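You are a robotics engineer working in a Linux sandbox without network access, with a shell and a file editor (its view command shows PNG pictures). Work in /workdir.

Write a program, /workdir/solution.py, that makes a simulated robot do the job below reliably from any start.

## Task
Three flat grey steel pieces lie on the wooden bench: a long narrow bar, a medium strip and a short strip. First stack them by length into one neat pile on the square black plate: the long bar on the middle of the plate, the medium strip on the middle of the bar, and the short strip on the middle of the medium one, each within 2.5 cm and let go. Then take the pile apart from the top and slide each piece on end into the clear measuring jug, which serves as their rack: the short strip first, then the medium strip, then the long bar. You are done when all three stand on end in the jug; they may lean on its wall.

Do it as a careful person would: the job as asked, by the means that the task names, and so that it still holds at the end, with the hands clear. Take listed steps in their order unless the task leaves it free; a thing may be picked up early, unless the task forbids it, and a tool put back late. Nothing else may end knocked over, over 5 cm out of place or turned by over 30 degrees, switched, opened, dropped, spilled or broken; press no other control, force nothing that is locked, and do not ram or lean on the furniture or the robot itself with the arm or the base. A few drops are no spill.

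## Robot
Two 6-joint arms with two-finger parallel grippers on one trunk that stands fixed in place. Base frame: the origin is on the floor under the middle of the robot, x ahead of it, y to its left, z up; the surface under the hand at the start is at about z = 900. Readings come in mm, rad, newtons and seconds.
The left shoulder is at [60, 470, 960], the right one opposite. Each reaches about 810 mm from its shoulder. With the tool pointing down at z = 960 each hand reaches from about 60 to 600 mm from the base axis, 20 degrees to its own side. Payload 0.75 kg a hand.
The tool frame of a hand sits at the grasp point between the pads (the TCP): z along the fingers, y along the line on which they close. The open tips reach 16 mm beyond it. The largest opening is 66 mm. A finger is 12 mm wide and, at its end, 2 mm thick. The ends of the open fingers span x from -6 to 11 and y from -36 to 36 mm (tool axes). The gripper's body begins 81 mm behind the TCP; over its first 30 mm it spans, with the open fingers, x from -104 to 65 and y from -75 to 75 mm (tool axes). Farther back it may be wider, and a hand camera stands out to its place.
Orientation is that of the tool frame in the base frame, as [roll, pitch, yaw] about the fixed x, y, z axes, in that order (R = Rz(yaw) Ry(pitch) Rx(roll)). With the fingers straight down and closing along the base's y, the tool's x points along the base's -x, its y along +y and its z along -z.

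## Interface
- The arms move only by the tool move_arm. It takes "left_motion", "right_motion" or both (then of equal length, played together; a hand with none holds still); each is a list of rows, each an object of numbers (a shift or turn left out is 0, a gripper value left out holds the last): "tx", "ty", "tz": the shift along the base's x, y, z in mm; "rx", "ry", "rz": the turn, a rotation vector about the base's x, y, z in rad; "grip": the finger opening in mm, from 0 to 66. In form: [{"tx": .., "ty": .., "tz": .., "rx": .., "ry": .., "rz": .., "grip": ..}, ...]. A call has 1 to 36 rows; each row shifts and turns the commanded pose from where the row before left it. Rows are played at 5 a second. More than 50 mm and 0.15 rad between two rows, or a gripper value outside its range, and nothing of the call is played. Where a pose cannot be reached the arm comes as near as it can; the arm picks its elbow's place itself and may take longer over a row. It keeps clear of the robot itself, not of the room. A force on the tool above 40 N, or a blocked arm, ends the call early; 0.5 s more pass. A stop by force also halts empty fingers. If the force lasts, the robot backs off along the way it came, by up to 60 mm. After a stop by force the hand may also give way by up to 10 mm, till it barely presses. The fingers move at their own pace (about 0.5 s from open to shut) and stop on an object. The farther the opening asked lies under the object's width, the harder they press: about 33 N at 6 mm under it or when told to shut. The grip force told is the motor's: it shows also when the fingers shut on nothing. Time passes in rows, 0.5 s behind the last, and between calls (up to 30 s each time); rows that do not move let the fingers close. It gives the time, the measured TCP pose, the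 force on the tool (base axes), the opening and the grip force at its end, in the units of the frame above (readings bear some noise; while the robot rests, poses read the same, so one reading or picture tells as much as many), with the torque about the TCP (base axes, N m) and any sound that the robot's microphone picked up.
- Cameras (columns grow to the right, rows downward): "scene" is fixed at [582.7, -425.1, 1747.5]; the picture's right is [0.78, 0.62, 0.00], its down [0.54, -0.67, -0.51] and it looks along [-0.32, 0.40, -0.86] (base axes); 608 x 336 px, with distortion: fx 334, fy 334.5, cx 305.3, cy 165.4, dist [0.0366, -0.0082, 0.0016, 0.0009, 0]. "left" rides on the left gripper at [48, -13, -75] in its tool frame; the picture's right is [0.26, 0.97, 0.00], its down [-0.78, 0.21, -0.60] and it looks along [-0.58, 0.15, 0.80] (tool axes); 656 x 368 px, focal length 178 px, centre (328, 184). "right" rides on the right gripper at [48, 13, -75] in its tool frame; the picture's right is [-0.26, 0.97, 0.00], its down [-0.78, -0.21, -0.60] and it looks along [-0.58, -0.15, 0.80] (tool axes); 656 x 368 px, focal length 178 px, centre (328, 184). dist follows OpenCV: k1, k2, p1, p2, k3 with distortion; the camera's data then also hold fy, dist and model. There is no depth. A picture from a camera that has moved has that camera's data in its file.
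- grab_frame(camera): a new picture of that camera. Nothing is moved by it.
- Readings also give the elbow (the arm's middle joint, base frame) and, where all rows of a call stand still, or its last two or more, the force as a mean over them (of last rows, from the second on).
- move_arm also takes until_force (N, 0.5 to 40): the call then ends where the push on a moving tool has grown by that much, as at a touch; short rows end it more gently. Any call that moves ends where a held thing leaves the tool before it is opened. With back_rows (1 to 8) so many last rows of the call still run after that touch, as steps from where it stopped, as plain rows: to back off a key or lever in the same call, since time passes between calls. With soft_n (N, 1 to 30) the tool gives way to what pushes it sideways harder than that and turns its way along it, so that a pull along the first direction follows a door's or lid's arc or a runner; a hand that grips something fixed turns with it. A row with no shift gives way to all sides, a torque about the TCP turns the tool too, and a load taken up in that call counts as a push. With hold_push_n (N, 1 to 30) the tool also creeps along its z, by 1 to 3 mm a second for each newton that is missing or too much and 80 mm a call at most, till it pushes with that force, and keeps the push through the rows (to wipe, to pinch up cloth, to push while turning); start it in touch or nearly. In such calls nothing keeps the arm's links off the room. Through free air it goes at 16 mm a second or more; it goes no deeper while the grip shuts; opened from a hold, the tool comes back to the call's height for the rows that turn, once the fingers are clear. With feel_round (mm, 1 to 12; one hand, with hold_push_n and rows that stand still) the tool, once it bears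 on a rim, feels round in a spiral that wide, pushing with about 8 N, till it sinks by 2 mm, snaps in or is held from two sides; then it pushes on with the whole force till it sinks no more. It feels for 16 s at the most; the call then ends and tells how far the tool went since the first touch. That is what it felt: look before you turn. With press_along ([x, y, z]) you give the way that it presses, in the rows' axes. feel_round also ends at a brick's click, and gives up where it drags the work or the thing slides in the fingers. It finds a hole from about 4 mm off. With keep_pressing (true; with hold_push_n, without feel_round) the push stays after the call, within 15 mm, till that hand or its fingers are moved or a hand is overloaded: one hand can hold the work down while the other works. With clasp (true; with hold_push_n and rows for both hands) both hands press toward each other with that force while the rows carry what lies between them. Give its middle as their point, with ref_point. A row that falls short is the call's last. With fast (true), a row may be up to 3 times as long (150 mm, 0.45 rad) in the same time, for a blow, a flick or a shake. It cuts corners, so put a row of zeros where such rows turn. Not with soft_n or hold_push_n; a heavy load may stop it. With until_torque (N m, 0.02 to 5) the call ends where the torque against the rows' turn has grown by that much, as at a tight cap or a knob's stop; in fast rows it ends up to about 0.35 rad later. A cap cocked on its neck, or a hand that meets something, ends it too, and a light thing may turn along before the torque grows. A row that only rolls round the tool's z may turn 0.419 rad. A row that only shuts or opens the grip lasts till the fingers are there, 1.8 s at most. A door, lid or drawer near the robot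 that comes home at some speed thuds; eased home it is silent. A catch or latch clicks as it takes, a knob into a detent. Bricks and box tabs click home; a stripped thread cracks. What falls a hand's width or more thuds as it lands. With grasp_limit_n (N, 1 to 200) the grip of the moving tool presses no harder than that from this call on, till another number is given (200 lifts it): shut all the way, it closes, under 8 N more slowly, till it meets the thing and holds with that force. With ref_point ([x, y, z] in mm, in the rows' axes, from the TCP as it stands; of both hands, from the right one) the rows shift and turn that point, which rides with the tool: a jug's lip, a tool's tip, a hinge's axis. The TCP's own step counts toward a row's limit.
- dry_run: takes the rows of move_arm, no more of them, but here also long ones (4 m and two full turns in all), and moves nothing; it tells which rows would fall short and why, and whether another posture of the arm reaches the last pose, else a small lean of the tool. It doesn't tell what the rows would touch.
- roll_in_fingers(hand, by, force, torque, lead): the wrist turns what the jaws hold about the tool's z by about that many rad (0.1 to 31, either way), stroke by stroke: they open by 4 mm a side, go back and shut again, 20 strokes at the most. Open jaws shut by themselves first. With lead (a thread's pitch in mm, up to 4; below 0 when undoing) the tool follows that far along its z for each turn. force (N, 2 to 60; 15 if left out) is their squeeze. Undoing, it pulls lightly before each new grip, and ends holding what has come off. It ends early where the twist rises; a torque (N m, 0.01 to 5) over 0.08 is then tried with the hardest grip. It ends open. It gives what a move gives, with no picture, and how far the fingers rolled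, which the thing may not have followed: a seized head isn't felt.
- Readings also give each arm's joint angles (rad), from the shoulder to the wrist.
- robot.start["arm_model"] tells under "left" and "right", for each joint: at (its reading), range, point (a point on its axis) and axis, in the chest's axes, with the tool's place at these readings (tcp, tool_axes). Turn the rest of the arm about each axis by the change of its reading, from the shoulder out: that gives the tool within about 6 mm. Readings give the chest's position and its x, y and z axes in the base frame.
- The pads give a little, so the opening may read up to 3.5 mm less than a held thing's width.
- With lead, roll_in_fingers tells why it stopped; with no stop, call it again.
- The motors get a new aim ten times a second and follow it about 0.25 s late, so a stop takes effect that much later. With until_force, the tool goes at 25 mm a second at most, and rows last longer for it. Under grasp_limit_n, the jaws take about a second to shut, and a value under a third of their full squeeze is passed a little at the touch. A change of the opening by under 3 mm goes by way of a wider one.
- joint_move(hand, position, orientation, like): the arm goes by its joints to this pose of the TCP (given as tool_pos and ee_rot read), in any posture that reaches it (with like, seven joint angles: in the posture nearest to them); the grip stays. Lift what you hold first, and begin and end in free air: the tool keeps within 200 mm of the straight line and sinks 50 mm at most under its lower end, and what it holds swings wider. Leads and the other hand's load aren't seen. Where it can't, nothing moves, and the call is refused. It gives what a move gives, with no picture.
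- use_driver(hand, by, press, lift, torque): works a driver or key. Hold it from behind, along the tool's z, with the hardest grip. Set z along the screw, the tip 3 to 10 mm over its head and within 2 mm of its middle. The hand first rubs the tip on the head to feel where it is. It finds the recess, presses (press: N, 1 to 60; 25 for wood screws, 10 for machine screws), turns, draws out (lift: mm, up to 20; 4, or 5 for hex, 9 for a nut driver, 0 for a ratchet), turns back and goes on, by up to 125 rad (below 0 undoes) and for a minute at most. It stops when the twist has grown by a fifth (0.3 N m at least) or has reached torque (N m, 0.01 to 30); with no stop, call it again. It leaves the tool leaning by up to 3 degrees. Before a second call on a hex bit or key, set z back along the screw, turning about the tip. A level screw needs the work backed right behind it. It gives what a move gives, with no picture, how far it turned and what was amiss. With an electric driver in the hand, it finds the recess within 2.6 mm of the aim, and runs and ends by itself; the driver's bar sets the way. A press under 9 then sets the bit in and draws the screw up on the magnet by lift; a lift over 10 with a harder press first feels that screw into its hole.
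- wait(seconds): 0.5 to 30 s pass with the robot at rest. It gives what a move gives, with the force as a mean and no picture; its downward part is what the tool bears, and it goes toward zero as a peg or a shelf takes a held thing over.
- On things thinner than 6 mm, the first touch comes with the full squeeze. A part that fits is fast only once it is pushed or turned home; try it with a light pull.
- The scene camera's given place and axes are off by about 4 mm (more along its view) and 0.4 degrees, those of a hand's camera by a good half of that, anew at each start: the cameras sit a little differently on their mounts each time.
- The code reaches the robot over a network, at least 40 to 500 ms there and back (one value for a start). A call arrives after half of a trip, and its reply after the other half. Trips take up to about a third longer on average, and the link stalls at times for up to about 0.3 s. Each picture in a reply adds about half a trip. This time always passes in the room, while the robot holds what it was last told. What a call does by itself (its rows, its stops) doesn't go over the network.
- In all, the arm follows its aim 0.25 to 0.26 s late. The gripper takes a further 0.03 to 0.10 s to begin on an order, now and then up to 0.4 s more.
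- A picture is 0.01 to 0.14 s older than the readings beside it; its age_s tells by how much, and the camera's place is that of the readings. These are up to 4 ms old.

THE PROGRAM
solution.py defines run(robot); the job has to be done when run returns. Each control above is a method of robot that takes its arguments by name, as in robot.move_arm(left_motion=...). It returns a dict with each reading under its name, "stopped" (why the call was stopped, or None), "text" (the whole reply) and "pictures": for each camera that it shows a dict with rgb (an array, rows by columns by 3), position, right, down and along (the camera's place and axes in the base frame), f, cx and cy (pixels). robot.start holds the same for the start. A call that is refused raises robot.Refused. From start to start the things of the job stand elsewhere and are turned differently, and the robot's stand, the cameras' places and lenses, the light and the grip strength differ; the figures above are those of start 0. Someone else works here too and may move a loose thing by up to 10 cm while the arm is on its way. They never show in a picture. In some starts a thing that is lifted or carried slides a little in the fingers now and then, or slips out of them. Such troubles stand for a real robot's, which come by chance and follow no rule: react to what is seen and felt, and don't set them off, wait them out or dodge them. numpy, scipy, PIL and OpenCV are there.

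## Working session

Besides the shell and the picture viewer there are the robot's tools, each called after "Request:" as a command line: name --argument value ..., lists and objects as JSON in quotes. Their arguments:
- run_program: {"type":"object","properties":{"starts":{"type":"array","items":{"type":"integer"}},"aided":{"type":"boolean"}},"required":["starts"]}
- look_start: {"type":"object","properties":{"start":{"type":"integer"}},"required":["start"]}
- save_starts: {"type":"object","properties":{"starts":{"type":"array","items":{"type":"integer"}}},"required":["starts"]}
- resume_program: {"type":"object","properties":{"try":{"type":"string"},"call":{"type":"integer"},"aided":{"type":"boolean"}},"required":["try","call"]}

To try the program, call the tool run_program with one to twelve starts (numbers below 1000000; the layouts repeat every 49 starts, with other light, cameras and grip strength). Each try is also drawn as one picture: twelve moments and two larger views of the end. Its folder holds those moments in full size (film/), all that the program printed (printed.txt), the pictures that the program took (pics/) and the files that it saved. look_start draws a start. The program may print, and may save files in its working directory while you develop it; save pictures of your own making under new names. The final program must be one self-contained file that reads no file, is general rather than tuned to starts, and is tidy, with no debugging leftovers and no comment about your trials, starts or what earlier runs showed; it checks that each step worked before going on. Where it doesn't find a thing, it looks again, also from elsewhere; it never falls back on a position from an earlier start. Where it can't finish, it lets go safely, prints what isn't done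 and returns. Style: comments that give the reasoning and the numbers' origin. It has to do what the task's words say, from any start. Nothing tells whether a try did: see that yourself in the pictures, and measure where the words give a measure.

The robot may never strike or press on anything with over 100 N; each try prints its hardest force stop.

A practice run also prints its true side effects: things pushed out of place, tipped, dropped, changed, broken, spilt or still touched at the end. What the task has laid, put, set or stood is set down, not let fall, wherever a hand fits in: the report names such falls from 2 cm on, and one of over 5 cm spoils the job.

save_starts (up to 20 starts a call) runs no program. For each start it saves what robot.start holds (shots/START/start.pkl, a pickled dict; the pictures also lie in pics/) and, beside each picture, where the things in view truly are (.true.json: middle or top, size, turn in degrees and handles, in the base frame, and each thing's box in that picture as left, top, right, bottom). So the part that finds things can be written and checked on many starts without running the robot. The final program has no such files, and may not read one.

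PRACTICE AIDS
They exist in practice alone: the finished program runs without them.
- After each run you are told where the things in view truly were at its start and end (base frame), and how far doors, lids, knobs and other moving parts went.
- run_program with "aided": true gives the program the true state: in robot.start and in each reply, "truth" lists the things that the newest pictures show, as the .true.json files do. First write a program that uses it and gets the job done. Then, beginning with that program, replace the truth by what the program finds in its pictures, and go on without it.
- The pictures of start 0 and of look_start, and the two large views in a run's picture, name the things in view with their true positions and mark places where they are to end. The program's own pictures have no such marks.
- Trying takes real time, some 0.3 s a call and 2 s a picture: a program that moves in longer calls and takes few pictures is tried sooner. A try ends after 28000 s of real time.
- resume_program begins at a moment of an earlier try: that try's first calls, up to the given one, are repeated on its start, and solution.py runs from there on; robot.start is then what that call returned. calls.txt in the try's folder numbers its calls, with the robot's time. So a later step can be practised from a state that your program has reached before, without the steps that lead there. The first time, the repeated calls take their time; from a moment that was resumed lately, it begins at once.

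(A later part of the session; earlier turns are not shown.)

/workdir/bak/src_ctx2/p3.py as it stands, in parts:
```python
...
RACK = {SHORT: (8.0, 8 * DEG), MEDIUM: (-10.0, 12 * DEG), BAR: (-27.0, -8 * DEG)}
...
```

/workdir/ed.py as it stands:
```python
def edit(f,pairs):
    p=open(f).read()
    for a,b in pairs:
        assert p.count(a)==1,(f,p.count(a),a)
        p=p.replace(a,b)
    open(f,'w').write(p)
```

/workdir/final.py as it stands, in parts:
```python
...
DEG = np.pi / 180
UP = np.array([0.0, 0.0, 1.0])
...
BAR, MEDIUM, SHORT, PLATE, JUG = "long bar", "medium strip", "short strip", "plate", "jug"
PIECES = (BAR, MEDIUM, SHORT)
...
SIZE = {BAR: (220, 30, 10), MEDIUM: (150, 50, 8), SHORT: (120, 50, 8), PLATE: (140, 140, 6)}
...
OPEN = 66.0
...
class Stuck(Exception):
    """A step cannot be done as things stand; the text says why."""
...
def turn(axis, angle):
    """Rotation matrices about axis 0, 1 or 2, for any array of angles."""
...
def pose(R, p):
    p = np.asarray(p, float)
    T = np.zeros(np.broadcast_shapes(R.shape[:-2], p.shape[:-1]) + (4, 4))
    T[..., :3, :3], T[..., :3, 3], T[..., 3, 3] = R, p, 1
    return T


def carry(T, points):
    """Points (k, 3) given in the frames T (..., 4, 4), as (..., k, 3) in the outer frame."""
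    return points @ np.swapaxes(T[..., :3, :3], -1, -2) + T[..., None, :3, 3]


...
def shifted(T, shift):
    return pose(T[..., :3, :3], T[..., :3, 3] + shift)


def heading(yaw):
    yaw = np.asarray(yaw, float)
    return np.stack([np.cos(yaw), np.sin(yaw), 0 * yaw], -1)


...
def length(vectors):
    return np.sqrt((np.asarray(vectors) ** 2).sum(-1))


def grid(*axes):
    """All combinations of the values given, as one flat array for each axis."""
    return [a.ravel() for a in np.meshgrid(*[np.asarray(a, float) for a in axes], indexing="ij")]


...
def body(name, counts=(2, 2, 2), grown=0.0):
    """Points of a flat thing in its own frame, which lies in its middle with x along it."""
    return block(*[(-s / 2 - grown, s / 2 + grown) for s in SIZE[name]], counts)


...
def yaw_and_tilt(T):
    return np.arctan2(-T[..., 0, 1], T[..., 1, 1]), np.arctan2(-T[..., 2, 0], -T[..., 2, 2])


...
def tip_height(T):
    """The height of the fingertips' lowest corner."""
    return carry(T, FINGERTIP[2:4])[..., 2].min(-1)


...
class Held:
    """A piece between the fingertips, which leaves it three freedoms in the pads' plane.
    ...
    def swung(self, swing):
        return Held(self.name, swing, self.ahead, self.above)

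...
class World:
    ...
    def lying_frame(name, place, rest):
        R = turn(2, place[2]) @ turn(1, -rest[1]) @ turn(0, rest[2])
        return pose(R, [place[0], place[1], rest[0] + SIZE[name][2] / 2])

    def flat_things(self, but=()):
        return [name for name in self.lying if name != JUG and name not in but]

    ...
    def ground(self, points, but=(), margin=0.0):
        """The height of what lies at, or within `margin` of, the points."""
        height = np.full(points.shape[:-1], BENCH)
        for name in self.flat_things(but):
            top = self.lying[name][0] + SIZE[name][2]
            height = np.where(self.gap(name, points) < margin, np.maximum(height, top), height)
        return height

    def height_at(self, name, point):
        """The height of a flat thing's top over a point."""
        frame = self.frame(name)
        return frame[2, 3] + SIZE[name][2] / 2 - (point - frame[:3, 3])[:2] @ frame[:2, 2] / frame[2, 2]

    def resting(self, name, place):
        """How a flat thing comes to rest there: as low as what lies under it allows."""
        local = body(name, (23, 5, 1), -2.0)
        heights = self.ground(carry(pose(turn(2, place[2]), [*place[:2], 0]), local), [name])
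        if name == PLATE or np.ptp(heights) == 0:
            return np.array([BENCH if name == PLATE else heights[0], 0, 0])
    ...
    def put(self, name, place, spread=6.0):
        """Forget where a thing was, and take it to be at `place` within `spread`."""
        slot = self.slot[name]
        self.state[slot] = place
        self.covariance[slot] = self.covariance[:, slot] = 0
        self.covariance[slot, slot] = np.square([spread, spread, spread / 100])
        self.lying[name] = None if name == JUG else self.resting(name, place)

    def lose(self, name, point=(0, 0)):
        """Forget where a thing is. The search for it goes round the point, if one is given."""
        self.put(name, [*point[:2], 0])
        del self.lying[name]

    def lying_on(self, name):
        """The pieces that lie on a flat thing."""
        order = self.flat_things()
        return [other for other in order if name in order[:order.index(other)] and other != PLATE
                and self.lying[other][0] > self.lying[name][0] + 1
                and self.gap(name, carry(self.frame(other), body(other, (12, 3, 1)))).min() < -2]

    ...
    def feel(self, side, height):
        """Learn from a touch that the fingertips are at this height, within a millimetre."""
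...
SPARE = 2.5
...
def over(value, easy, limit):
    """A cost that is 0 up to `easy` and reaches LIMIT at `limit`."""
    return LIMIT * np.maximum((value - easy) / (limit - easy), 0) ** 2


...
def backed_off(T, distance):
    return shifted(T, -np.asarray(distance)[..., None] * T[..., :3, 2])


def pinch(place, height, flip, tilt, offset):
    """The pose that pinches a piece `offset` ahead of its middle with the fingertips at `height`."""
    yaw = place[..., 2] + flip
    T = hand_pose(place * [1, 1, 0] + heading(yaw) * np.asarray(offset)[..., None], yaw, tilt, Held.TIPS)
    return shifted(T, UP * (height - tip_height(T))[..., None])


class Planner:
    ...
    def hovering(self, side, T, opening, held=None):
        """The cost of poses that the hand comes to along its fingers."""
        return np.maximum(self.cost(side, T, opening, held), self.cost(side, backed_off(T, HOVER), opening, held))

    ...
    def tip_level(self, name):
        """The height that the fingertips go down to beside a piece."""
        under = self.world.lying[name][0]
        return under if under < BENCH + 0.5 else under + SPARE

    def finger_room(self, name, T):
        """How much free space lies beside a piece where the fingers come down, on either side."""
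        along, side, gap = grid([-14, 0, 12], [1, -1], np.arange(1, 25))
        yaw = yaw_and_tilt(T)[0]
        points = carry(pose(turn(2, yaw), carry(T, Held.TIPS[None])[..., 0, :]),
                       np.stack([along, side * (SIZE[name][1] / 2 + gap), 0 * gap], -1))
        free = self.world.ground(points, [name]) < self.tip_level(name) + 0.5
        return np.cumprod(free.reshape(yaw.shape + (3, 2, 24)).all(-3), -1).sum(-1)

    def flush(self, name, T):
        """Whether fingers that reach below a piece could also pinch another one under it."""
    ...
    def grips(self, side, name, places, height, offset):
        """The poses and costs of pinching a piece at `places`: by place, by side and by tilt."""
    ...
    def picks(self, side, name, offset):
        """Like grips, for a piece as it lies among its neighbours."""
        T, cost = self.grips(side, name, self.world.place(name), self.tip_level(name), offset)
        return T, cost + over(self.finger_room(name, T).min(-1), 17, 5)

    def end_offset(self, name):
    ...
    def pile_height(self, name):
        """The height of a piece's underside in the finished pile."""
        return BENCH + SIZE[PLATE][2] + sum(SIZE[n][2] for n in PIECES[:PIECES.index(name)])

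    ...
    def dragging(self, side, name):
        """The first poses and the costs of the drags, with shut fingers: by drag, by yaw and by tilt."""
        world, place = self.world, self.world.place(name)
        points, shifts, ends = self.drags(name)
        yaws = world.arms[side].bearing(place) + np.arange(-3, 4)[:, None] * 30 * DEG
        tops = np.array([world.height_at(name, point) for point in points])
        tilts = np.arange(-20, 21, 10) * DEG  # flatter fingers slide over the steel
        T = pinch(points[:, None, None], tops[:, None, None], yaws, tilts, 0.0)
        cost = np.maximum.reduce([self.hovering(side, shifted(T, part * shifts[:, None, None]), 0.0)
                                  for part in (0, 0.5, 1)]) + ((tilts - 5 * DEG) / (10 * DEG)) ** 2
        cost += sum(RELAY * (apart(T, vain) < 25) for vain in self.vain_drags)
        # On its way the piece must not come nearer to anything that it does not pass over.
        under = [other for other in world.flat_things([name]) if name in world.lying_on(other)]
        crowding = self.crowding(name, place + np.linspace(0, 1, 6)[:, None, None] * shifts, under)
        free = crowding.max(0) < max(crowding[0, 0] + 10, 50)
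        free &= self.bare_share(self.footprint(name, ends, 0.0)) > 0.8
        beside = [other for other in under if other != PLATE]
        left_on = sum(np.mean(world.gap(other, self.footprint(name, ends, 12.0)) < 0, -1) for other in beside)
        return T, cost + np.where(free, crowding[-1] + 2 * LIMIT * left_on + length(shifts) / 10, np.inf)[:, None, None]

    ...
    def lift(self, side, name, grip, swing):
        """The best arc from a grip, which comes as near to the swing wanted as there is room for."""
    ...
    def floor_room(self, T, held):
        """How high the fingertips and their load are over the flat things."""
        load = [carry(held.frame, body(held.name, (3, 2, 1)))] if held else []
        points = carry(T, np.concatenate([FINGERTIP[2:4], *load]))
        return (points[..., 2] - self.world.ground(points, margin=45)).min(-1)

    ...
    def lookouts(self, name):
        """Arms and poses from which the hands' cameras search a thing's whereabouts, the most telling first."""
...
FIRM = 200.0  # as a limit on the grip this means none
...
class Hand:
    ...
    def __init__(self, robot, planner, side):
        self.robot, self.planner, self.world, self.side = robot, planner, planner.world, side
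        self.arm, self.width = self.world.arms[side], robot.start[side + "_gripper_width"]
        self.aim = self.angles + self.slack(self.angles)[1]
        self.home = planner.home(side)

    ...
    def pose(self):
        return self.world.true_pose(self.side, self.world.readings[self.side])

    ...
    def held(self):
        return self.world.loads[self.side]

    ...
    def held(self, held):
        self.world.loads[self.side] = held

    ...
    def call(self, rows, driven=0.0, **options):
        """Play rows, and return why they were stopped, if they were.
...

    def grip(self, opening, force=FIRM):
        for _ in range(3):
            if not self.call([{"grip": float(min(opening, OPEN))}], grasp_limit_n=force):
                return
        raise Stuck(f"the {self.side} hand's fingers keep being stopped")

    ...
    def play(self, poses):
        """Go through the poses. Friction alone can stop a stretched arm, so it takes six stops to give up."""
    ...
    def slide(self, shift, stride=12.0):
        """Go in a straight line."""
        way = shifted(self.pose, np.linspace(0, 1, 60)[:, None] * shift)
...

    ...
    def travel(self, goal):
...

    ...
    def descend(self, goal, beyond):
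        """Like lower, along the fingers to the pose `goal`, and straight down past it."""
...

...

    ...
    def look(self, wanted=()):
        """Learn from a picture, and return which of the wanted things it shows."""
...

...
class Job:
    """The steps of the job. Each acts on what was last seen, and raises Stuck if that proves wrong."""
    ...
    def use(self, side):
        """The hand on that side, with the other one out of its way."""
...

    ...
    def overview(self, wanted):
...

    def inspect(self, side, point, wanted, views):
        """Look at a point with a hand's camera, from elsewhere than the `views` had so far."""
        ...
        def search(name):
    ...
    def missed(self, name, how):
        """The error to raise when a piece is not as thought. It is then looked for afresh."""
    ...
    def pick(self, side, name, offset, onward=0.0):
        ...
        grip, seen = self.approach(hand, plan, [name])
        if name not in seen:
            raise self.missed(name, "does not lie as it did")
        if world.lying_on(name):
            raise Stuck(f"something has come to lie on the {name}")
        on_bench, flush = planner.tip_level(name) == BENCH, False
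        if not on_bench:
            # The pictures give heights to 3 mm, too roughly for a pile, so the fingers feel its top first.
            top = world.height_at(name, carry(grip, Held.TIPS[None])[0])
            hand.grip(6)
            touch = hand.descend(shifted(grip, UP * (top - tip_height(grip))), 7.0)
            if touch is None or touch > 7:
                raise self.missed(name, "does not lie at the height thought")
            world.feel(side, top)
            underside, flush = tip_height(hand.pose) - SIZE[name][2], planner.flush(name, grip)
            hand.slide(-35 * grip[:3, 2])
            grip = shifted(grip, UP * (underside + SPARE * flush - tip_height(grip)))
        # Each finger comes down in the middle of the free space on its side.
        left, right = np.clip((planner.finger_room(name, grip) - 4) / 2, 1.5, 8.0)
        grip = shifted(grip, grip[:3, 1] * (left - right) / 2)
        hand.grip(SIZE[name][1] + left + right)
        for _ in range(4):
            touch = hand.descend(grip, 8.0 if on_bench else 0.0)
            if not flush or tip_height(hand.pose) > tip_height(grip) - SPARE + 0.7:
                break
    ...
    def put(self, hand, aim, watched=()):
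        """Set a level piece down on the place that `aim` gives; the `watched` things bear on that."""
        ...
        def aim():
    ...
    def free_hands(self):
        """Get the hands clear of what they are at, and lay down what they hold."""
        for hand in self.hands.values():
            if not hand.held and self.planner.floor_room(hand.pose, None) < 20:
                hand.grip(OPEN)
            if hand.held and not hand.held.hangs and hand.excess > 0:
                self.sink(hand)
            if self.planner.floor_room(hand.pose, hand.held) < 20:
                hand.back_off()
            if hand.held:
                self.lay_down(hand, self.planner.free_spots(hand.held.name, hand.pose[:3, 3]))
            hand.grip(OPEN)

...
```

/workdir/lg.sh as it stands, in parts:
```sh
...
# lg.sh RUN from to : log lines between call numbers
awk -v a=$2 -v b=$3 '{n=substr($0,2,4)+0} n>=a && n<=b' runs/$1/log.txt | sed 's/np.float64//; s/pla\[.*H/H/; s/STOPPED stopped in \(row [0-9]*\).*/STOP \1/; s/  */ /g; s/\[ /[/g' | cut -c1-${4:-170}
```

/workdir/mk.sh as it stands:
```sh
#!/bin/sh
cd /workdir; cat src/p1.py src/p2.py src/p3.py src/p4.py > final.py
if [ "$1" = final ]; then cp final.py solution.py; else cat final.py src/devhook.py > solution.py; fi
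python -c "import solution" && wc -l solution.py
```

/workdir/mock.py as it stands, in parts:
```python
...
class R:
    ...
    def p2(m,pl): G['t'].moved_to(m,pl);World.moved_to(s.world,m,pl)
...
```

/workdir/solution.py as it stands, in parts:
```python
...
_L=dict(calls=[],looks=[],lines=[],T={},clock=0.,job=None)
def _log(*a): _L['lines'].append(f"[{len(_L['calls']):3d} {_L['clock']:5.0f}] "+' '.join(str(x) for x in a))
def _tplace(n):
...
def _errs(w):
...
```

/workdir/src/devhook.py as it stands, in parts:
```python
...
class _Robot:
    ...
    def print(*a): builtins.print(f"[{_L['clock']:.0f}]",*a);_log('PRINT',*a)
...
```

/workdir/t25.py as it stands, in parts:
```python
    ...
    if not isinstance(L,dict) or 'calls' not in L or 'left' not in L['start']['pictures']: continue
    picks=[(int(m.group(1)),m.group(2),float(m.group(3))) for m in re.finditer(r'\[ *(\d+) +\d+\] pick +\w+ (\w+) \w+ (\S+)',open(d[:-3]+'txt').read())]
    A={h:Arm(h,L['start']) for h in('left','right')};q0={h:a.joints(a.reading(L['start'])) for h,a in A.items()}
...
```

```bash
cd /workdir && cp final.py bak/c10/final_036.py && cp src/*.py bak/c10/ && python - <<'E'
from ed import edit
edit('src/p2.py',[
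('''    def height_at(self, name, point):
        """The height of a flat thing's top over a point."""
        frame = self.frame(name)
        return frame[2, 3] + SIZE[name][2] / 2 - (point - frame[:3, 3])[:2] @ frame[:2, 2] / frame[2, 2]

    def resting(self, name, place):
        """How a flat thing comes to rest there: as low as what lies under it allows."""
        local = body(name, (23, 5, 1), -2.0)
        heights = self.ground(carry(pose(turn(2, place[2]), [*place[:2], 0]), local), [name])
''','''    def height_at(self, name, points):
        """The height of a flat thing's top over the points."""
        frame = self.frame(name)
        return frame[2, 3] + (SIZE[name][2] / 2 - (points - frame[:3, 3])[..., :2] @ frame[:2, 2]) / frame[2, 2]

    def firm_point(self, name, near):
        """The point of a piece nearest to `near` on which fingers can press without tipping it."""
        points = carry(self.frame(name), body(name, (37, 17, 1)))
        gaps = points[:, 2] - self.ground(points, [name])
        base = cv2.convexHull(points[gaps < max(gaps.min(), 0) + 1.5, :2].astype(np.float32))
        points = np.vstack([near, points])
        depth = np.array([cv2.pointPolygonTest(base, (x, y), True) for x, y, _ in points])
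        return points[np.argmax(np.minimum(depth, 9) - length((points - near)[:, :2]) / 20)]

    def resting(self, name, place):
        """How a flat thing comes to rest there: as low as what lies under it allows."""
        local = body(name, (37, 17, 1), -2.0)
        heights = self.ground(carry(pose(turn(2, place[2]), [*place[:2], 0]), local), [name, *self.lying_on(name)])
'''),
])
edit('src/p3.py',[
('''        along, side, gap = grid([-14, 0, 12], [1, -1], np.arange(1, 25))
        yaw = yaw_and_tilt(T)[0]
        points = carry(pose(turn(2, yaw), carry(T, Held.TIPS[None])[..., 0, :]),
                       np.stack([along, side * (SIZE[name][1] / 2 + gap), 0 * gap], -1))
        free = self.world.ground(points, [name]) < self.tip_level(name) + 0.5
        return np.cumprod(free.reshape(yaw.shape + (3, 2, 24)).all(-3), -1).sum(-1)
''','''        along, side, gap = grid([-14, 0, 12], [1, -1], np.arange(1, 25))
        yaw = yaw_and_tilt(T)[0]
        points = carry(pose(turn(2, yaw), carry(T, Held.TIPS[None])[..., 0, :]),
                       np.stack([along, side * (SIZE[name][1] / 2 + gap), 0 * gap], -1))
        points = points.reshape(yaw.shape + (3, 2, 24, 3))
        edges = self.world.height_at(name, points[..., 1:2, :, :1, :]) - SIZE[name][2]
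        return np.cumprod((self.world.ground(points, [name]) < edges + SPARE + 0.5).all(-3), -1).sum(-1)
'''),
('''        """Like grips, for a piece as it lies among its neighbours."""
        T, cost = self.grips(side, name, self.world.place(name), self.tip_level(name), offset)
        return T, cost + over(self.finger_room(name, T).min(-1), 17, 5)
''','''        """Like grips, for a piece as it lies among its neighbours. If it leans on one, the hand leans with it."""
        place, frame = self.world.place(name), self.world.frame(name)
        T, cost = self.grips(side, name, place, self.tip_level(name), offset)
        T = frame @ np.linalg.inv(pose(turn(2, place[2]), frame[:3, 3])) @ T
        cost = np.maximum(cost, self.hovering(side, T, min(SIZE[name][1] + 16, OPEN)))
        return T, cost + over(self.finger_room(name, T).min(-1), 17, 5)
'''),
('''        tops = np.array([world.height_at(name, point) for point in points])
        tilts = np.arange(-20, 21, 10) * DEG  # flatter fingers slide over the steel
        T = pinch(points[:, None, None], tops[:, None, None], yaws, tilts, 0.0)
''','''        tilts = np.arange(-20, 21, 10) * DEG  # flatter fingers slide over the steel
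        T = pinch(points[:, None, None], world.height_at(name, points)[:, None, None], yaws, tilts, 0.0)
'''),
])
edit('src/p4.py',[
('''            top = world.height_at(name, carry(grip, Held.TIPS[None])[0])
            hand.grip(6)
            touch = hand.descend(shifted(grip, UP * (top - tip_height(grip))), 7.0)
            if touch is None or touch > 7:
                raise self.missed(name, "does not lie at the height thought")
            world.feel(side, top)
            underside, flush = tip_height(hand.pose) - SIZE[name][2], planner.flush(name, grip)
            hand.slide(-35 * grip[:3, 2])
''','''            tips = carry(grip, Held.TIPS[None])[0]
            spot = world.firm_point(name, tips)
            top, flush = world.height_at(name, spot), planner.flush(name, grip)
            hand.grip(6)
            touch = hand.descend(shifted(grip, [*(spot - tips)[:2], top - tip_height(grip)]), 7.0)
            if touch is None or touch > 7:
                raise self.missed(name, "does not lie at the height thought")
            world.feel(side, top)
            underside = tip_height(hand.pose) - top + world.height_at(name, tips) - SIZE[name][2]
            hand.slide(-35 * grip[:3, 2])
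'''),
('''        self.arm, self.width = self.world.arms[side], robot.start[side + "_gripper_width"]
''','''        self.arm, self.width = self.world.arms[side], robot.start[side + "_gripper_width"]
        self.asked_width = self.width
'''),
('''    def grip(self, opening, force=FIRM):
        for _ in range(3):
            if not self.call([{"grip": float(min(opening, OPEN))}], grasp_limit_n=force):
''','''    def grip(self, opening, force=FIRM):
        self.asked_width = float(min(opening, OPEN))
        for _ in range(3):
            if not self.call([{"grip": self.asked_width}], grasp_limit_n=force):
'''),
('''            if not hand.held and self.planner.floor_room(hand.pose, None) < 20:
                hand.grip(OPEN)
''','''            if not hand.held and hand.width > hand.asked_width + 4:  # the fingers have shut on something else
                hand.grip(hand.width + 8)
'''),
])
E
cat > src/scen.py <<'E'


# ---- practice scenarios (not part of the final file): pieces are let go askew over the pile
_S=dict(left={BAR:N_BAR,MEDIUM:N_MED,SHORT:N_SHO},up={SHORT:N_UP,MEDIUM:N_UP,BAR:0},pending=None,rng=None)
def _rng(job):
    if _S['rng'] is None: _S['rng']=np.random.default_rng(int(abs(job.robot.start['left_tool_pos'][0])*10)+SEED)
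    return _S['rng']
def _drop(job,hand,why):
    n=hand.held.name;c=(hand.pose@hand.held.frame)[:3,3];hand.held=None
    hand.grip(OPEN);hand.call([{},{}]);hand.slide(25*UP);hand.grip(0);job.world.lose(n,c);_S['pending']=n
    _S['k']=_S.get('k',0)+1
    raise Stuck(f"TEST {_S['k']} {n} {why}")
_put0=Job.put
def _put(job,hand,aim,watched=()):
    n=hand.held.name;r=_rng(job)
    if watched and _S['left'][n]>0:
        _S['left'][n]-=1;w=job.world
        for _ in range(40):
            a=aim();side=r.choice([-1,1])*(r.uniform(55,85) if n==BAR else r.uniform(9,42) if n==MEDIUM else r.uniform(12,50));along=r.normal()*28;yaw=r.normal()*(10 if r.random()<.7 else 45)*DEG
            p=a+heading(a[2])*along+heading(a[2]+np.pi/2)*side+UP*yaw
            P=np.array([w.lying_frame(n,q,[job.planner.pile_height(n)+12,0,0]) for q in(p,p+UP*np.pi)])@np.linalg.inv(hand.held.frame)
            c=job.planner.hovering(hand.side,P,OPEN,hand.held)
            if c.min()<60:
                g=P[c.argmin()];hand.travel(backed_off(g,35));hand.slide(35*g[:3,2]);_drop(job,hand,f'side {side:.0f} along {along:.0f} yaw {yaw/DEG:.0f}')
    return _put0(job,hand,aim,watched)
Job.put=_put
_up0=Job.stand_up
def _up(job,hand,swing):
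    n=hand.held.name;r=_rng(job)
    if job.pile_was_built and _S['up'][n]>0:
        _S['up'][n]-=1;arc=job.planner.lift(hand.side,n,hand.pose,swing)[:r.integers(3,7)];side=r.uniform(-60,60)
        hand.play(arc);T=shifted(hand.pose,hand.pose[:3,1]*side)
        if job.planner.cost(hand.side,T,OPEN)>30: side=-side
        hand.slide(hand.pose[:3,1]*side);hand.held=hand.held.swung(yaw_and_tilt(hand.pose)[1]-1.1);_drop(job,hand,f'from the arc {len(arc)} side {side:.0f}')
    return _up0(job,hand,swing)
Job.stand_up=_up
_ts0=Job.take_stock
def _ts(job):
    n,_S['pending']=_S['pending'],None;w=job.world
    n=n or next((m for m in PIECES if m not in w.lying and m not in job.racked and w.place(m).any()),None)
    if n and COLLECT:
        job.use(None);_log('PROBE',n);job.overview([]);_L['looks'][-1]['probe']=n
        for k,(side,view) in zip(range(3),job.planner.lookouts(n)):
            job.use(side).travel(view);job.hands[side].look([]);_L['looks'][-1]['probe']=n
        if job.inspect(side,w.place(n),[],[]) is not None: _L['looks'][-1]['probe']=n
        off=(w.place(PLATE)-_tplace(PLATE))*[1,1,0]
        for m in [m for m in w.flat_things([PLATE,n])]+[n]:
            if m==n or length((w.place(m)-_tplace(m)-off)[:2])>5: w.put(m,_tplace(m)+off,3.)
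        _log('SEEDED',_errs(w));return
    _ts0(job);_log('STOCK',_errs(w))
Job.take_stock=_ts
_rn0=Job.rack_next
def _rn(job): return len(job.racked)>=RACK or _rn0(job)
Job.rack_next=_rn
E
cat > mks.sh <<'E'
#!/bin/sh
# practice build with scenarios: ./mks.sh "N_BAR,N_MED,N_SHO,N_UP,SEED,COLLECT,RACK=0,3,2,0,1,1,0"
cd /workdir; ./mk.sh >/dev/null; echo "$1" >> solution.py; cat src/scen.py >> solution.py; python -c "import solution" && wc -l solution.py
E
chmod +x mks.sh; export OMP_NUM_THREADS=1; ./mks.sh "N_BAR,N_MED,N_SHO,N_UP,SEED,COLLECT,RACK=0,3,2,0,1,1,0"; python mock.py 0 3 1 -w -v | grep -v "^  "
```

```text
2329 solution.py
0 ok picks 9 calls 223 room -1 slide_in/follow z1021 w56 t30 strain 22  11s  the right hand cannot get to its place.
1 ok picks 7 calls 194 room 8  strain 17  7s 
2 ok picks 6 calls 171 room -0  z1015 w50 t30 strain 29  3s 
3 ok picks 8 calls 232 room 7  strain 39  8s  the left hand cannot get to its place.
```

Request:
run_program --starts '[9,25,30,35,40,47,13,6]' --aided true

```text
start 9: the program ran to its end; ended at 708 s after 584 calls; force stops 0; side effects: none; picture: runs/040_start9/film.png
truly, at the start (base frame, mm): sawn flat bar middle [640.0, -218.0, 905.0], turned 180.0 degrees; scaly cover plate middle [443.0, -94.0, 903.0], turned 165.0 degrees; long butt strip middle [541.0, -281.0, 904.0], turned 180.0 degrees; short butt strip middle [553.0, 220.0, 904.0], turned 180.0 degrees; water jug middle [372.0, 123.0, 972.0], turned 65.0 degrees
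truly, at the end (base frame, mm): sawn flat bar middle [445.0, -94.0, 911.0], turned 162.0 degrees; scaly cover plate middle [443.0, -94.0, 903.0], turned 165.0 degrees; long butt strip middle [441.0, -101.0, 920.0], turned -17.0 degrees; short butt strip middle [449.0, -95.0, 928.0], turned -17.0 degrees
truly, parts that move: vice jaw slides from 0 (shut) to 80 (open) mm: -0 at the start, -0 to -0 on the way, -0 at the end; vice screw bar turns from 0 (shut) to 200 (open) degrees: -0 at the start, -0 to -0 on the way, -0 at the end
[125] Trying again: TEST 1 medium strip side 28 along -25 yaw 106.
[189] Trying again: TEST 2 medium strip side -34 along -56 yaw -12.
[262] Trying again: the medium strip has slipped out of the fingers.
[339] Trying again: TEST 3 medium strip side -32 along -25 yaw -17.
[476] Trying again: the short strip has slipped out of the fingers.
[594] Trying again: TEST 4 short strip side 26 along -24 yaw -0.
[618] Trying again: the right hand cannot get to its place.
[700] Done: the pile was built, and all three pieces stand in the jug.
END ('lon', 0, 906.0, 218) ('med', 0, 916.0, 223) ('sho', 0, 924.0, 221)
calls 584 looks 75 cpu 34

start 25: the program ran to its end; ended at 660 s after 431 calls; force stops 0; side effects: none; picture: runs/040_start25/film.png
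truly, at the start (base frame, mm): sawn flat bar middle [439.0, -81.0, 905.0], turned -180.0 degrees; scaly cover plate middle [406.0, 40.0, 903.0], turned -18.0 degrees; long butt strip middle [349.0, -206.0, 904.0], turned -180.0 degrees; short butt strip middle [531.0, 341.0, 904.0], turned -180.0 degrees; jug top [341.0, 288.0, 904.0], turned -100.0 degrees; water jug middle [338.0, 274.0, 972.0], turned -100.0 degrees
truly, at the end (base frame, mm): sawn flat bar middle [406.0, 39.0, 911.0], turned -107.0 degrees; scaly cover plate middle [406.0, 40.0, 903.0], turned -18.0 degrees; long butt strip middle [431.0, -3.0, 915.0], turned 73.0 degrees; short butt strip middle [531.0, 341.0, 904.0], turned -180.0 degrees; water jug middle [338.0, 274.0, 972.0], turned -100.0 degrees
truly, parts that move: vice jaw slides from 0 (shut) to 80 (open) mm: -0 at the start, -0 to -0 on the way, -0 at the end; vice screw bar turns from 0 (shut) to 200 (open) degrees: -0 at the start, -0 to -0 on the way, -0 at the end
[126] Trying again: TEST 1 medium strip side 28 along -6 yaw -10.
[204] Trying again: TEST 2 medium strip side 10 along 10 yaw -36.
[289] Trying again: TEST 3 medium strip side -36 along -37 yaw 3.
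[350] Trying again: the medium strip does not lie as it did.
[412] Trying again: the medium strip does not lie as it did.
[477] Trying again: the medium strip does not lie as it did.
[540] Trying again: the medium strip does not lie as it did.
[592] Trying again: the medium strip does not lie as it did.
[650] Given up: the medium strip does not lie as it did. Not done: building the pile, standing the short strip in the jug, standing the medium strip in the jug, standing the long bar in the jug.
END ('lon', 0, 906.0, 257) ('med', 12, 906.0, 305) ('sho', 0, 900.0, 197)
calls 431 looks 72 cpu 25

start 30: the program ran to its end; ended at 991 s after 644 calls; force stops 0; side effects: none; picture: runs/040_start30/film.png
truly, at the start (base frame, mm): sawn flat bar middle [544.0, -132.0, 905.0], turned -180.0 degrees; scaly cover plate middle [513.0, 51.0, 903.0], turned -107.0 degrees; long butt strip middle [486.0, -199.0, 904.0], turned -180.0 degrees; short butt strip middle [520.0, 406.0, 904.0], turned -180.0 degrees; water jug middle [472.0, 234.0, 972.0], turned -17.0 degrees
truly, at the end (base frame, mm): sawn flat bar middle [512.0, 52.0, 911.0], turned -18.0 degrees; scaly cover plate middle [513.0, 50.0, 903.0], turned -107.0 degrees; long butt strip middle [511.0, 53.0, 920.0], turned -18.0 degrees; short butt strip middle [503.0, 4.0, 919.0], turned 162.0 degrees; vice jaw middle [255.0, 770.0, 970.0], slid to -0.0 (shut 0.0, open 80.0); vice screw bar middle [180.0, 770.0, 946.0], turned to -0.0 degrees (shut 0.0, open 200.0); water jug middle [470.0, 235.0, 972.0], turned -17.0 degrees
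truly, parts that move: vice jaw slides from 0 (shut) to 80 (open) mm: -0 at the start, -0 to -0 on the way, -0 at the end; vice screw bar turns from 0 (shut) to 200 (open) degrees: -0 at the start, -0 to -0 on the way, -0 at the end
[186] Trying again: the medium strip does not lie as it did.
[243] Trying again: the medium strip has slipped out of the fingers.
[361] Trying again: TEST 1 medium strip side -34 along -17 yaw -7.
[430] Trying again: the medium strip has moved from between the fingers.
[549] Trying again: TEST 2 medium strip side 10 along -23 yaw 9.
[639] Trying again: TEST 3 medium strip side 24 along 15 yaw -6.
[729] Trying again: the medium strip has moved from between the fingers.
[908] Trying again: TEST 4 short strip side -33 along 2 yaw -0.
[956] Trying again: the left hand cannot get to its place.
[968] Trying again: the left hand cannot get to its place.
[973] Trying again: the left hand cannot get to its place.
[977] Trying again: the left hand cannot get to its place.
[982] Trying again: the left hand cannot get to its place.
[987] Given up: the left hand cannot get to its place. Not done: building the pile, standing the short strip in the jug, standing the medium strip in the jug, standing the long bar in the jug.
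END ('lon', 0, 906.0, 195) ('med', 0, 916.0, 194) ('sho', 21, 906.0, 239)
calls 644 looks 86 cpu 55

start 35: the program ran to its end; ended at 196 s after 151 calls; force stops 0; side effects: none; picture: runs/040_start35/film.png
truly, at the start (base frame, mm): sawn flat bar middle [393.0, -145.0, 905.0], turned 180.0 degrees; scaly cover plate middle [468.0, -28.0, 903.0], turned -13.0 degrees; long butt strip middle [553.0, -258.0, 904.0], turned 180.0 degrees; short butt strip middle [476.0, 374.0, 904.0], turned 180.0 degrees; water jug middle [505.0, 237.0, 972.0], turned 12.0 degrees; left fitting bench drawer middle [499.0, 329.0, 778.0], slid to 0.0 (shut 0.0, open 415.0)
truly, at the end (base frame, mm): sawn flat bar middle [468.0, -32.0, 911.0], turned -84.0 degrees; scaly cover plate middle [468.0, -28.0, 903.0], turned -13.0 degrees; long butt strip middle [511.0, -37.0, 910.0], turned -84.0 degrees; short butt strip middle [476.0, 374.0, 904.0], turned 180.0 degrees; vice jaw middle [305.0, 620.0, 970.0], slid to -0.0 (shut 0.0, open 80.0); vice screw bar middle [230.0, 620.0, 946.0], turned to -0.0 degrees (shut 0.0, open 200.0); water jug middle [505.0, 237.0, 972.0], turned 12.0 degrees
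truly, parts that move: left fitting bench drawer slides from 0 (shut) to 415 (open) mm: 0 at the start, 0 to 0 on the way, 0 at the end; vice jaw slides from 0 (shut) to 80 (open) mm: -0 at the start, -0 to -0 on the way, -0 at the end; vice screw bar turns from 0 (shut) to 200 (open) degrees: -0 at the start, -0 to -0 on the way, -0 at the end; right fitting bench drawer slides from 0 (shut) to 415 (open) mm: 0 at the start, 0 to 0 on the way, 0 at the end
[142] Trying again: TEST 1 medium strip side -38 along -7 yaw -3.
[171] Trying again: the right hand cannot get to its place.
[180] Trying again: the right hand cannot get to its place.
[184] Trying again: the right hand cannot get to its place.
[187] Trying again: the right hand cannot get to its place.
[190] Trying again: the right hand cannot get to its place.
[193] Given up: the right hand cannot get to its place. Not done: building the pile, standing the short strip in the jug, standing the medium strip in the jug, standing the long bar in the jug.
END ('lon', 0, 906.0, 266) ('med', 0, 906.0, 271) ('sho', 0, 900.0, 140)
calls 151 looks 26 cpu 16

start 40: the program ran to its end; ended at 1199 s after 1028 calls; force stops 0; side effects: none; picture: runs/040_start40/film.png
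truly, at the start (base frame, mm): sawn flat bar middle [446.0, -281.0, 905.0], turned 180.0 degrees; scaly cover plate middle [360.0, -147.0, 903.0], turned 12.0 degrees; long butt strip middle [424.0, -367.0, 904.0], turned 180.0 degrees; short butt strip middle [384.0, 250.0, 904.0], turned 180.0 degrees; jug top [443.0, 123.0, 904.0], turned -108.0 degrees; water jug middle [439.0, 109.0, 972.0], turned -108.0 degrees
truly, at the end (base frame, mm): sawn flat bar middle [358.0, -145.0, 911.0], turned -55.0 degrees; scaly cover plate middle [360.0, -147.0, 903.0], turned 12.0 degrees; long butt strip middle [355.0, -141.0, 920.0], turned -54.0 degrees; short butt strip middle [378.0, -149.0, 928.0], turned 126.0 degrees; jug top [443.0, 123.0, 904.0], turned -108.0 degrees
truly, parts that move: vice jaw slides from 0 (shut) to 80 (open) mm: -0 at the start, -0 to -0 on the way, -0 at the end; vice screw bar turns from 0 (shut) to 200 (open) degrees: -0 at the start, -0 to -0 on the way, -0 at the end; left fitting bench drawer slides from 0 (shut) to 415 (open) mm: 0 at the start, 0 to 0 on the way, 0 at the end; right fitting bench drawer slides from 0 (shut) to 415 (open) mm: 0 at the start, 0 to 0 on the way, 0 at the end
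[121] Trying again: TEST 1 medium strip side 21 along -14 yaw -14.
[186] Trying again: TEST 2 medium strip side 33 along -23 yaw 48.
[233] Trying again: the medium strip has moved from between the fingers.
[300] Trying again: TEST 3 medium strip side -26 along 1 yaw 12.
[353] Trying again: the medium strip has moved from between the fingers.
[415] Trying again: the medium strip has moved from between the fingers.
[475] Trying again: the medium strip has moved from between the fingers.
[529] Trying again: the medium strip has moved from between the fingers.
[666] Trying again: TEST 4 short strip side -19 along 38 yaw 37.
[733] Trying again: TEST 5 short strip side -13 along -20 yaw 1.
[780] Trying again: the short strip has moved from between the fingers.
[832] Trying again: the short strip has moved from between the fingers.
[884] Trying again: the short strip has moved from between the fingers.
[934] Trying again: the short strip has moved from between the fingers.
[987] Trying again: the short strip has moved from between the fingers.
[1022] Trying again: the short strip does not lie as it did.
[1052] Trying again: the short strip does not lie as it did.
[1086] Trying again: the short strip does not lie as it did.
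[1120] Trying again: the short strip does not lie as it did.
[1155] Trying again: the short strip does not lie as it did.
[1189] Given up: the short strip does not lie as it did. Not done: building the pile, standing the short strip in the jug, standing the medium strip in the jug, standing the long bar in the jug.
END ('lon', 0, 906.0, 281) ('med', 0, 916.0, 278) ('sho', 0, 924.0, 279)
calls 1028 looks 164 cpu 50

start 47: the program ran to its end; ended at 1288 s after 838 calls; force stops 0; side effects: none; picture: runs/040_start47/film.png
truly, at the start (base frame, mm): sawn flat bar middle [423.0, -190.0, 905.0], turned 180.0 degrees; scaly cover plate middle [446.0, -57.0, 903.0], turned -14.0 degrees; long butt strip middle [479.0, -303.0, 904.0], turned 180.0 degrees; short butt strip middle [436.0, 326.0, 904.0], turned 180.0 degrees; water jug middle [529.0, 193.0, 972.0], turned 82.0 degrees
truly, at the end (base frame, mm): sawn flat bar middle [448.0, -56.0, 911.0], turned -79.0 degrees; scaly cover plate middle [446.0, -57.0, 903.0], turned -14.0 degrees; long butt strip middle [449.0, -52.0, 920.0], turned 101.0 degrees; short butt strip middle [450.0, -51.0, 928.0], turned 100.0 degrees; jug top [527.0, 179.0, 904.0], turned 82.0 degrees
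truly, parts that move: vice jaw slides from 0 (shut) to 80 (open) mm: -0 at the start, -0 to -0 on the way, -0 at the end; left fitting bench drawer slides from 0 (shut) to 415 (open) mm: 0 at the start, 0 to 0 on the way, 0 at the end; right fitting bench drawer slides from 0 (shut) to 415 (open) mm: 0 at the start, 0 to 0 on the way, 0 at the end; vice screw bar turns from 0 (shut) to 200 (open) degrees: -0 at the start, -0 to -0 on the way, -0 at the end
[133] Trying again: the medium strip has slipped out of the fingers.
[212] Trying again: TEST 1 medium strip side 14 along 48 yaw 9.
[331] Trying again: TEST 2 medium strip side 27 along 37 yaw 6.
[437] Trying again: TEST 3 medium strip side 17 along -7 yaw 5.
[576] Trying again: TEST 4 short strip side 46 along 26 yaw -16.
[768] Trying again: TEST 5 short strip side -24 along -31 yaw -52.
[901] Trying again: the medium strip was missed by the fingers.
[1002] Trying again: the medium strip has slipped out of the fingers.
[1078] Trying again: the medium strip has slipped out of the fingers.
[1277] Done: the pile was built, and all three pieces stand in the jug.
END ('lon', 0, 906.0, 247) ('med', 0, 916.0, 243) ('sho', 0, 924.0, 242)
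calls 838 looks 103 cpu 47

start 13: the program ran to its end; ended at 1050 s after 810 calls; force stops 0; side effects: none; picture: runs/040_start13/film.png
truly, at the start (base frame, mm): sawn flat bar middle [496.0, -238.0, 905.0], turned -180.0 degrees; scaly cover plate middle [436.0, -73.0, 903.0], turned -138.0 degrees; long butt strip middle [379.0, -389.0, 904.0], turned -180.0 degrees; short butt strip middle [453.0, 253.0, 904.0], turned -180.0 degrees; jug top [451.0, 115.0, 904.0], turned 176.0 degrees; water jug middle [436.0, 116.0, 972.0], turned 176.0 degrees; right fitting bench drawer middle [498.0, -179.0, 778.0], slid to 0.0 (shut 0.0, open 415.0)
truly, at the end (base frame, mm): sawn flat bar middle [439.0, -72.0, 911.0], turned 155.0 degrees; scaly cover plate middle [436.0, -73.0, 903.0], turned -138.0 degrees; long butt strip middle [446.0, -72.0, 920.0], turned 156.0 degrees; short butt strip middle [495.0, -45.0, 919.0], turned 165.0 degrees
truly, parts that move: right fitting bench drawer slides from 0 (shut) to 415 (open) mm: 0 at the start, 0 to 0 on the way, 0 at the end; left fitting bench drawer slides from 0 (shut) to 415 (open) mm: 0 at the start, 0 to 0 on the way, 0 at the end; vice jaw slides from 0 (shut) to 80 (open) mm: -0 at the start, -0 to -0 on the way, -0 at the end; vice screw bar turns from 0 (shut) to 200 (open) degrees: -0 at the start, -0 to -0 on the way, -0 at the end
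[127] Trying again: TEST 1 medium strip side -36 along 5 yaw 1.
[427] Trying again: TEST 2 medium strip side 10 along 32 yaw 41.
[495] Trying again: TEST 3 medium strip side -23 along 14 yaw -11.
[552] Trying again: the medium strip has moved from between the fingers.
[612] Trying again: the medium strip has moved from between the fingers.
[673] Trying again: the medium strip has moved from between the fingers.
[734] Trying again: the medium strip has moved from between the fingers.
[906] Trying again: TEST 4 short strip side -43 along -11 yaw -24.
[992] Trying again: TEST 5 short strip side 22 along 36 yaw 5.
[1029] Trying again: the left hand cannot get to its place.
[1031] Trying again: the left hand cannot get to its place.
[1034] Trying again: the left hand cannot get to its place.
[1038] Trying again: the left hand cannot get to its place.
[1042] Trying again: the left hand cannot get to its place.
[1046] Given up: the left hand cannot get to its place. Not done: building the pile, standing the short strip in the jug, standing the medium strip in the jug, standing the long bar in the jug.
END ('lon', 0, 906.0, 187) ('med', 0, 916.0, 187) ('sho', 26, 900.0, 166)
calls 810 looks 112 cpu 64

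start 6: the program ran to its end; ended at 1506 s after 976 calls; force stops 7, the hardest at 40 N; side effects: none; picture: runs/040_start6/film.png
truly, at the start (base frame, mm): sawn flat bar middle [335.0, -123.0, 905.0], turned 180.0 degrees; scaly cover plate middle [483.0, 38.0, 903.0], turned -9.0 degrees; long butt strip middle [430.0, -230.0, 904.0], turned 180.0 degrees; short butt strip middle [407.0, 307.0, 904.0], turned 180.0 degrees; jug top [420.0, 198.0, 904.0], turned 0.0 degrees; water jug middle [435.0, 198.0, 972.0], turned 0.0 degrees
truly, at the end (base frame, mm): sawn flat bar middle [483.0, 22.0, 911.0], turned 10.0 degrees; scaly cover plate middle [483.0, 38.0, 903.0], turned -9.0 degrees; long butt strip middle [484.0, 19.0, 920.0], turned 11.0 degrees; short butt strip middle [485.0, 20.0, 928.0], turned -169.0 degrees; jug top [450.0, 208.0, 904.0], turned 0.0 degrees; water jug middle [464.0, 208.0, 972.0], turned 0.0 degrees
truly, parts that move: vice jaw slides from 0 (shut) to 80 (open) mm: -0 at the start, -0 to -0 on the way, -0 at the end; vice screw bar turns from 0 (shut) to 200 (open) degrees: -0 at the start, -0 to -0 on the way, -0 at the end; left fitting bench drawer slides from 0 (shut) to 415 (open) mm: 0 at the start, 0 to 0 on the way, 0 at the end; right fitting bench drawer slides from 0 (shut) to 415 (open) mm: 0 at the start, 0 to 0 on the way, 0 at the end
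[257] Trying again: TEST 1 medium strip side -40 along 11 yaw -66.
[348] Trying again: the medium strip has moved from between the fingers.
[439] Trying again: the medium strip has moved from between the fingers.
[520] Trying again: the medium strip has moved from between the fingers.
[601] Trying again: the medium strip has moved from between the fingers.
[724] Trying again: TEST 2 medium strip side -31 along -42 yaw -11.
[812] Trying again: TEST 3 medium strip side 21 along -6 yaw -2.
[1156] Trying again: the medium strip was missed by the fingers.
[1205] Trying again: the left hand cannot get to its place.
[1337] Trying again: TEST 4 short strip side -22 along -24 yaw -2.
[1411] Trying again: TEST 5 short strip side -18 along -12 yaw 9.
[1496] Done: the pile was built, and all three pieces stand in the jug.
END ('lon', 0, 906.0, 188) ('med', 0, 916.0, 192) ('sho', 0, 924.0, 191)
calls 976 looks 123 cpu 76
```

```bash
cd /workdir; cat > sl.py <<'E'
"""short log: python sl.py RUN [from call] [to call] [piece]"""
import sys,re
a,b=(int(sys.argv[2]),int(sys.argv[3])) if len(sys.argv)>3 else (0,99999);skip=False
for l in open(sys.argv[1]+'/log.txt'):
    m=re.match(r'\[ *(\d+)',l)
    if m and not a<=int(m[1])<=b: continue
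    if 'PROBE' in l: skip=True
    if 'SEEDED' in l: skip=False
    if skip or re.search(r'free_hands|take_stock|grip \(66|travel .*\[ ?\d+\. +-?560\. 1180',l): continue
    l=re.sub(r'(jug|pla)\[[^\]]*\] ?|H\d+ |np.float64|conf ','',l);l=re.sub(r' +',' ',l).replace('[ ','[').replace(' ]',']')
    if len(sys.argv)>4:
        for n in('lon','med','sho'):
            if n not in sys.argv[4]: l=re.sub(r'(<[^>]*>)?'+n+r'\[[^\]]*\] ?','',l)
    print(l.rstrip()[:230])
E
grep -h SEEDED runs/040*/log.txt | grep -o "<[^>]*>[a-z]*" | uniq | tr '\n' ' '; echo; python sl.py runs/040_start25 60 290 med
```

```text
<[906.   0.   0.] t12 z911.0>med <[909.7  -4.7  -6.6] t9 z910.0>med <[909.3  -4.9  -6.3] t8 z909.0>med <[912.8   2.1 -13.3] t13 z913.0>med <[912.4   1.6 -13.3] t13 z912.0>med <[911.8   0.9 -13. ] t12 z912.0>med <[911.3  -0.  -13.3] t12 z911.0>med <[914.9   4.3  26.3] t26 z915.0>sho <[911.9  -0.7  12.8] t12 z912.0>med <[911.   -0.   12.5] t12 z911.0>med <[911.    0.   12.5] t12 z911.0>med <[906.   0.   0.] t12 z911.0>med <[911.7  -0.  -14.2] t13 z912.0>med <[911.   -0.  -12.5] t12 z911.0>med <[906.   0.   0.] t21 z915.0>sho <[912.8  -2.1  13.2] t13 z913.0>med <[911.7  -6.7  -4.7] t8 z912.0>med <[911.1  -7.4  -3.5] t8 z911.0>med <[912.9  -2.1 -12.8] t12 z913.0>med <[912.7  -1.8 -12.6] t12 z913.0>med <[912.1  -1.2 -12.6] t12 z912.0>med <[911.6  -0.7 -12.4] t12 z912.0>med <[906.   0.   0.] t12 z911.0>med <[912.5   1.4  15.3] t15 z913.0>med <[911.7  -0.   14.2] t14 z912.0>med <[912.  -11.4  -1.1] t0 z906.0>sho <[910.4  -2.9  -6.2] t12 z911.0>med <[916.1 -12.7   8.1] t11 z913.0>sho <[910.8  -7.9   1.9] t8 z911.0>med <[910.3  -8.1  -0. ] t8 z910.0>med <[909.9  -7.5   0.8] t7 z910.0>med <[909.6  -7.5   0. ] t7 z910.0>med <[909.3  -7.3  -0. ] t7 z910.0>med <[911.   -0.   12.5] t12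 z911.0>med <[912.4   0.8 -14.1] t13 z912.0>med <[911.3  -0.  -13.3] t12 z911.0>med <[911.2   0.5 -12.1] t11 z911.0>med <[911.    0.  -12.5] t11 z911.0>med <[912.2  -2.4 -24.4] t24 z913.0>sho <[911.1   8.7  -0. ] t9 z911.0>med <[904.7  -2.6  -3.6] t4 z905.0>med <[912.8  -1.7  11.7] t11 z913.0>med 
[61 89] lower -> 0.2 off [-0.6 1. 0.2] el 56 held err [-9.3 0.9 0.2] tilt 0 z [906.0, 916.0]
[61 89] let_go right
[62 90] grip (46,) -> 45.6
[66 94] look#9 right cam [-1.5 -0.6 0.1] f,lon,pla,sho seen lon med[-9.4 1.5 -0.3] 0.1s
[66 94] pick right medium strip 0.00
[69 99] travel right [315. -204. 957.] yt[-0. 30.] off [-1. -0.2 2.] room 317 el 108
[70 99] look#10 right cam [-0.7 1.7 -0.1] f,lon,med seen med med[-9.4 0.7 -0.3] 0.1s
[72 101] grip ((66.0),) -> 65.9
[81 110] lower -> 2.6 off [1. 1.4 2.3] el 110
[82 110] look#11 right cam [-0.3 -0.1 0.5] f,med seen med med[-9.3 1. -0.3] 0.1s
[83 112] grip (0, 200.0) -> 49.8
[88 120] travel right [361. 26. 979.] yt[62. 30.] off [0.8 0.1 -1.1] room 91 el 62 held err [-11. 2.9 -0.8] tilt 0 z [957.0, 966.0]
[93 126] grip (0,) -> 0.0
[93 126] PRINT Trying again: TEST 1 medium strip side 28 along -6 yaw -10.
[114 155] SEEDED <[911.9 -0.7 12.8] t12 z912.0>med[-8.9 -1.2 0.]
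[114 155] pick left medium strip 0.00
[118 161] travel left [355. 56. 974.] yt[-111. 14.] off [-2.4 -0.4 -0.] room 32 el 71
[119 161] look#17 left cam [1.6 0.2 -1.] f,lon,med seen med <[911.9 -0.7 12.8] t12 z912.0>med[-9. -0.6 0.4] 0.1s
[120 163] grip (6,) -> 5.1
[129 171] lower -> 1.1 off [0.3 -2.5 1.1] el 72
[131 174] grip ((66.0),) -> 65.5
[137 180] lower -> None off [-0.3 2.5 0.2] el 73
[138 180] look#18 left cam [0.6 0.6 -0.2] f,lon med=0.48/3 seen med <[911.9 -0.7 12.8] t12 z911.0>med[-4.9 -0.4 -2.6] 0.6s
[139 182] grip (0, 200.0) -> 49.8
[144 196] travel left [382. 44. 982.] yt[36. 14.] off [0.5 -0.9 1.4] room 72 el 33 held err [-6.4 0.2 0.3] tilt 1 z [962.0, 971.0]
[149 204] grip (0,) -> 0.2
[149 204] PRINT Trying again: TEST 2 medium strip side 10 along 10 yaw -36.
[175 250] SEEDED med[-8.7 -2.1 0.]
[175 250] pick right medium strip 0.00
[178 253] travel right [365. 29. 973.] yt[37. 35.] off [-0.4 1.7 -4.1] room 114 el 62
[179 253] look#24 right cam [0.1 0.6 -0.7] f,lon,med,pla seen med med[-8.6 -1.8 -0.3] 0.1s
[182 257] grip (6,) -> 5.9
[190 264] lower -> 2.4 off [0.4 1.5 2.4] el 57
[192 267] grip ((66.0),) -> 66.0
[199 274] lower -> None off [-0.4 -1.4 -0.4] el 58
[200 274] look#25 right cam [0.7 0.2 -0.1] f,med,pla seen med med[-10.6 -3.7 -0.1] 0.1s
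[201 276] grip (0, 200.0) -> 49.8
[206 282] travel right [415. -32. 979.] yt[75. 35.] off [-0.2 -0.5 4.8] room 155 el 68 held err [-11.2 -2.3 0.6] tilt 1 z [960.0, 971.0]
[211 289] grip (0,) -> 0.1
[211 289] PRINT Trying again: TEST 3 medium strip side -36 along -37 yaw 3.
[236 330] SEEDED <[911. -0. 12.5] t12 z911.0>med[-8.6 -2.1 0.]
[236 330] pick right medium strip 0.00
[243 346] travel right [427. -32. 969.] yt[73. 30.] off [1.1 -0.2 1.1] room 205 el 55
[244 346] look#31 right cam [1.3 -1.5 -1.1] f,lon,sho med=0.35/2 seen <[911. -0. 12.5] t12 z911.0>med[-8.4 -1.1 -0.5] 0.5s
[245 346] look#32 scene cam [0.1 0.1 0.1] jug,lon,pla,sho med=0.64/80 seen <[911. -0. 12.5] t12 z911.0>med[-8.5 -1.7 -0.5] 0.3s
[247 350] PRINT Trying again: the medium strip does not lie as it did.
[272 396] SEEDED <[911. -0. 12.5] t12 z911.0>med[-8.5 -2.3 0.]
[272 396] pick right medium strip 0.00
[279 412] travel right [427. -32. 969.] yt[73. 30.] off [-0.3 0.7 -0.2] room 204 el 55
[280 412] look#38 right cam [-0. -0.6 -0.1] f,lon,sho med=0.37/2 seen <[911. -0. 12.5] t12 z911.0>med[-8.2 -1.2 -0.5] 0.6s
[281 412] look#39 scene cam [0.1 0.1 0.1] jug,lon,pla,sho med=0.64/81 seen <[911. -0. 12.5] t12 z911.0>med[-8.3 -1.8 -0.6] 0.3s
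[281 412] PRINT Trying again: the medium strip does not lie as it did.
```

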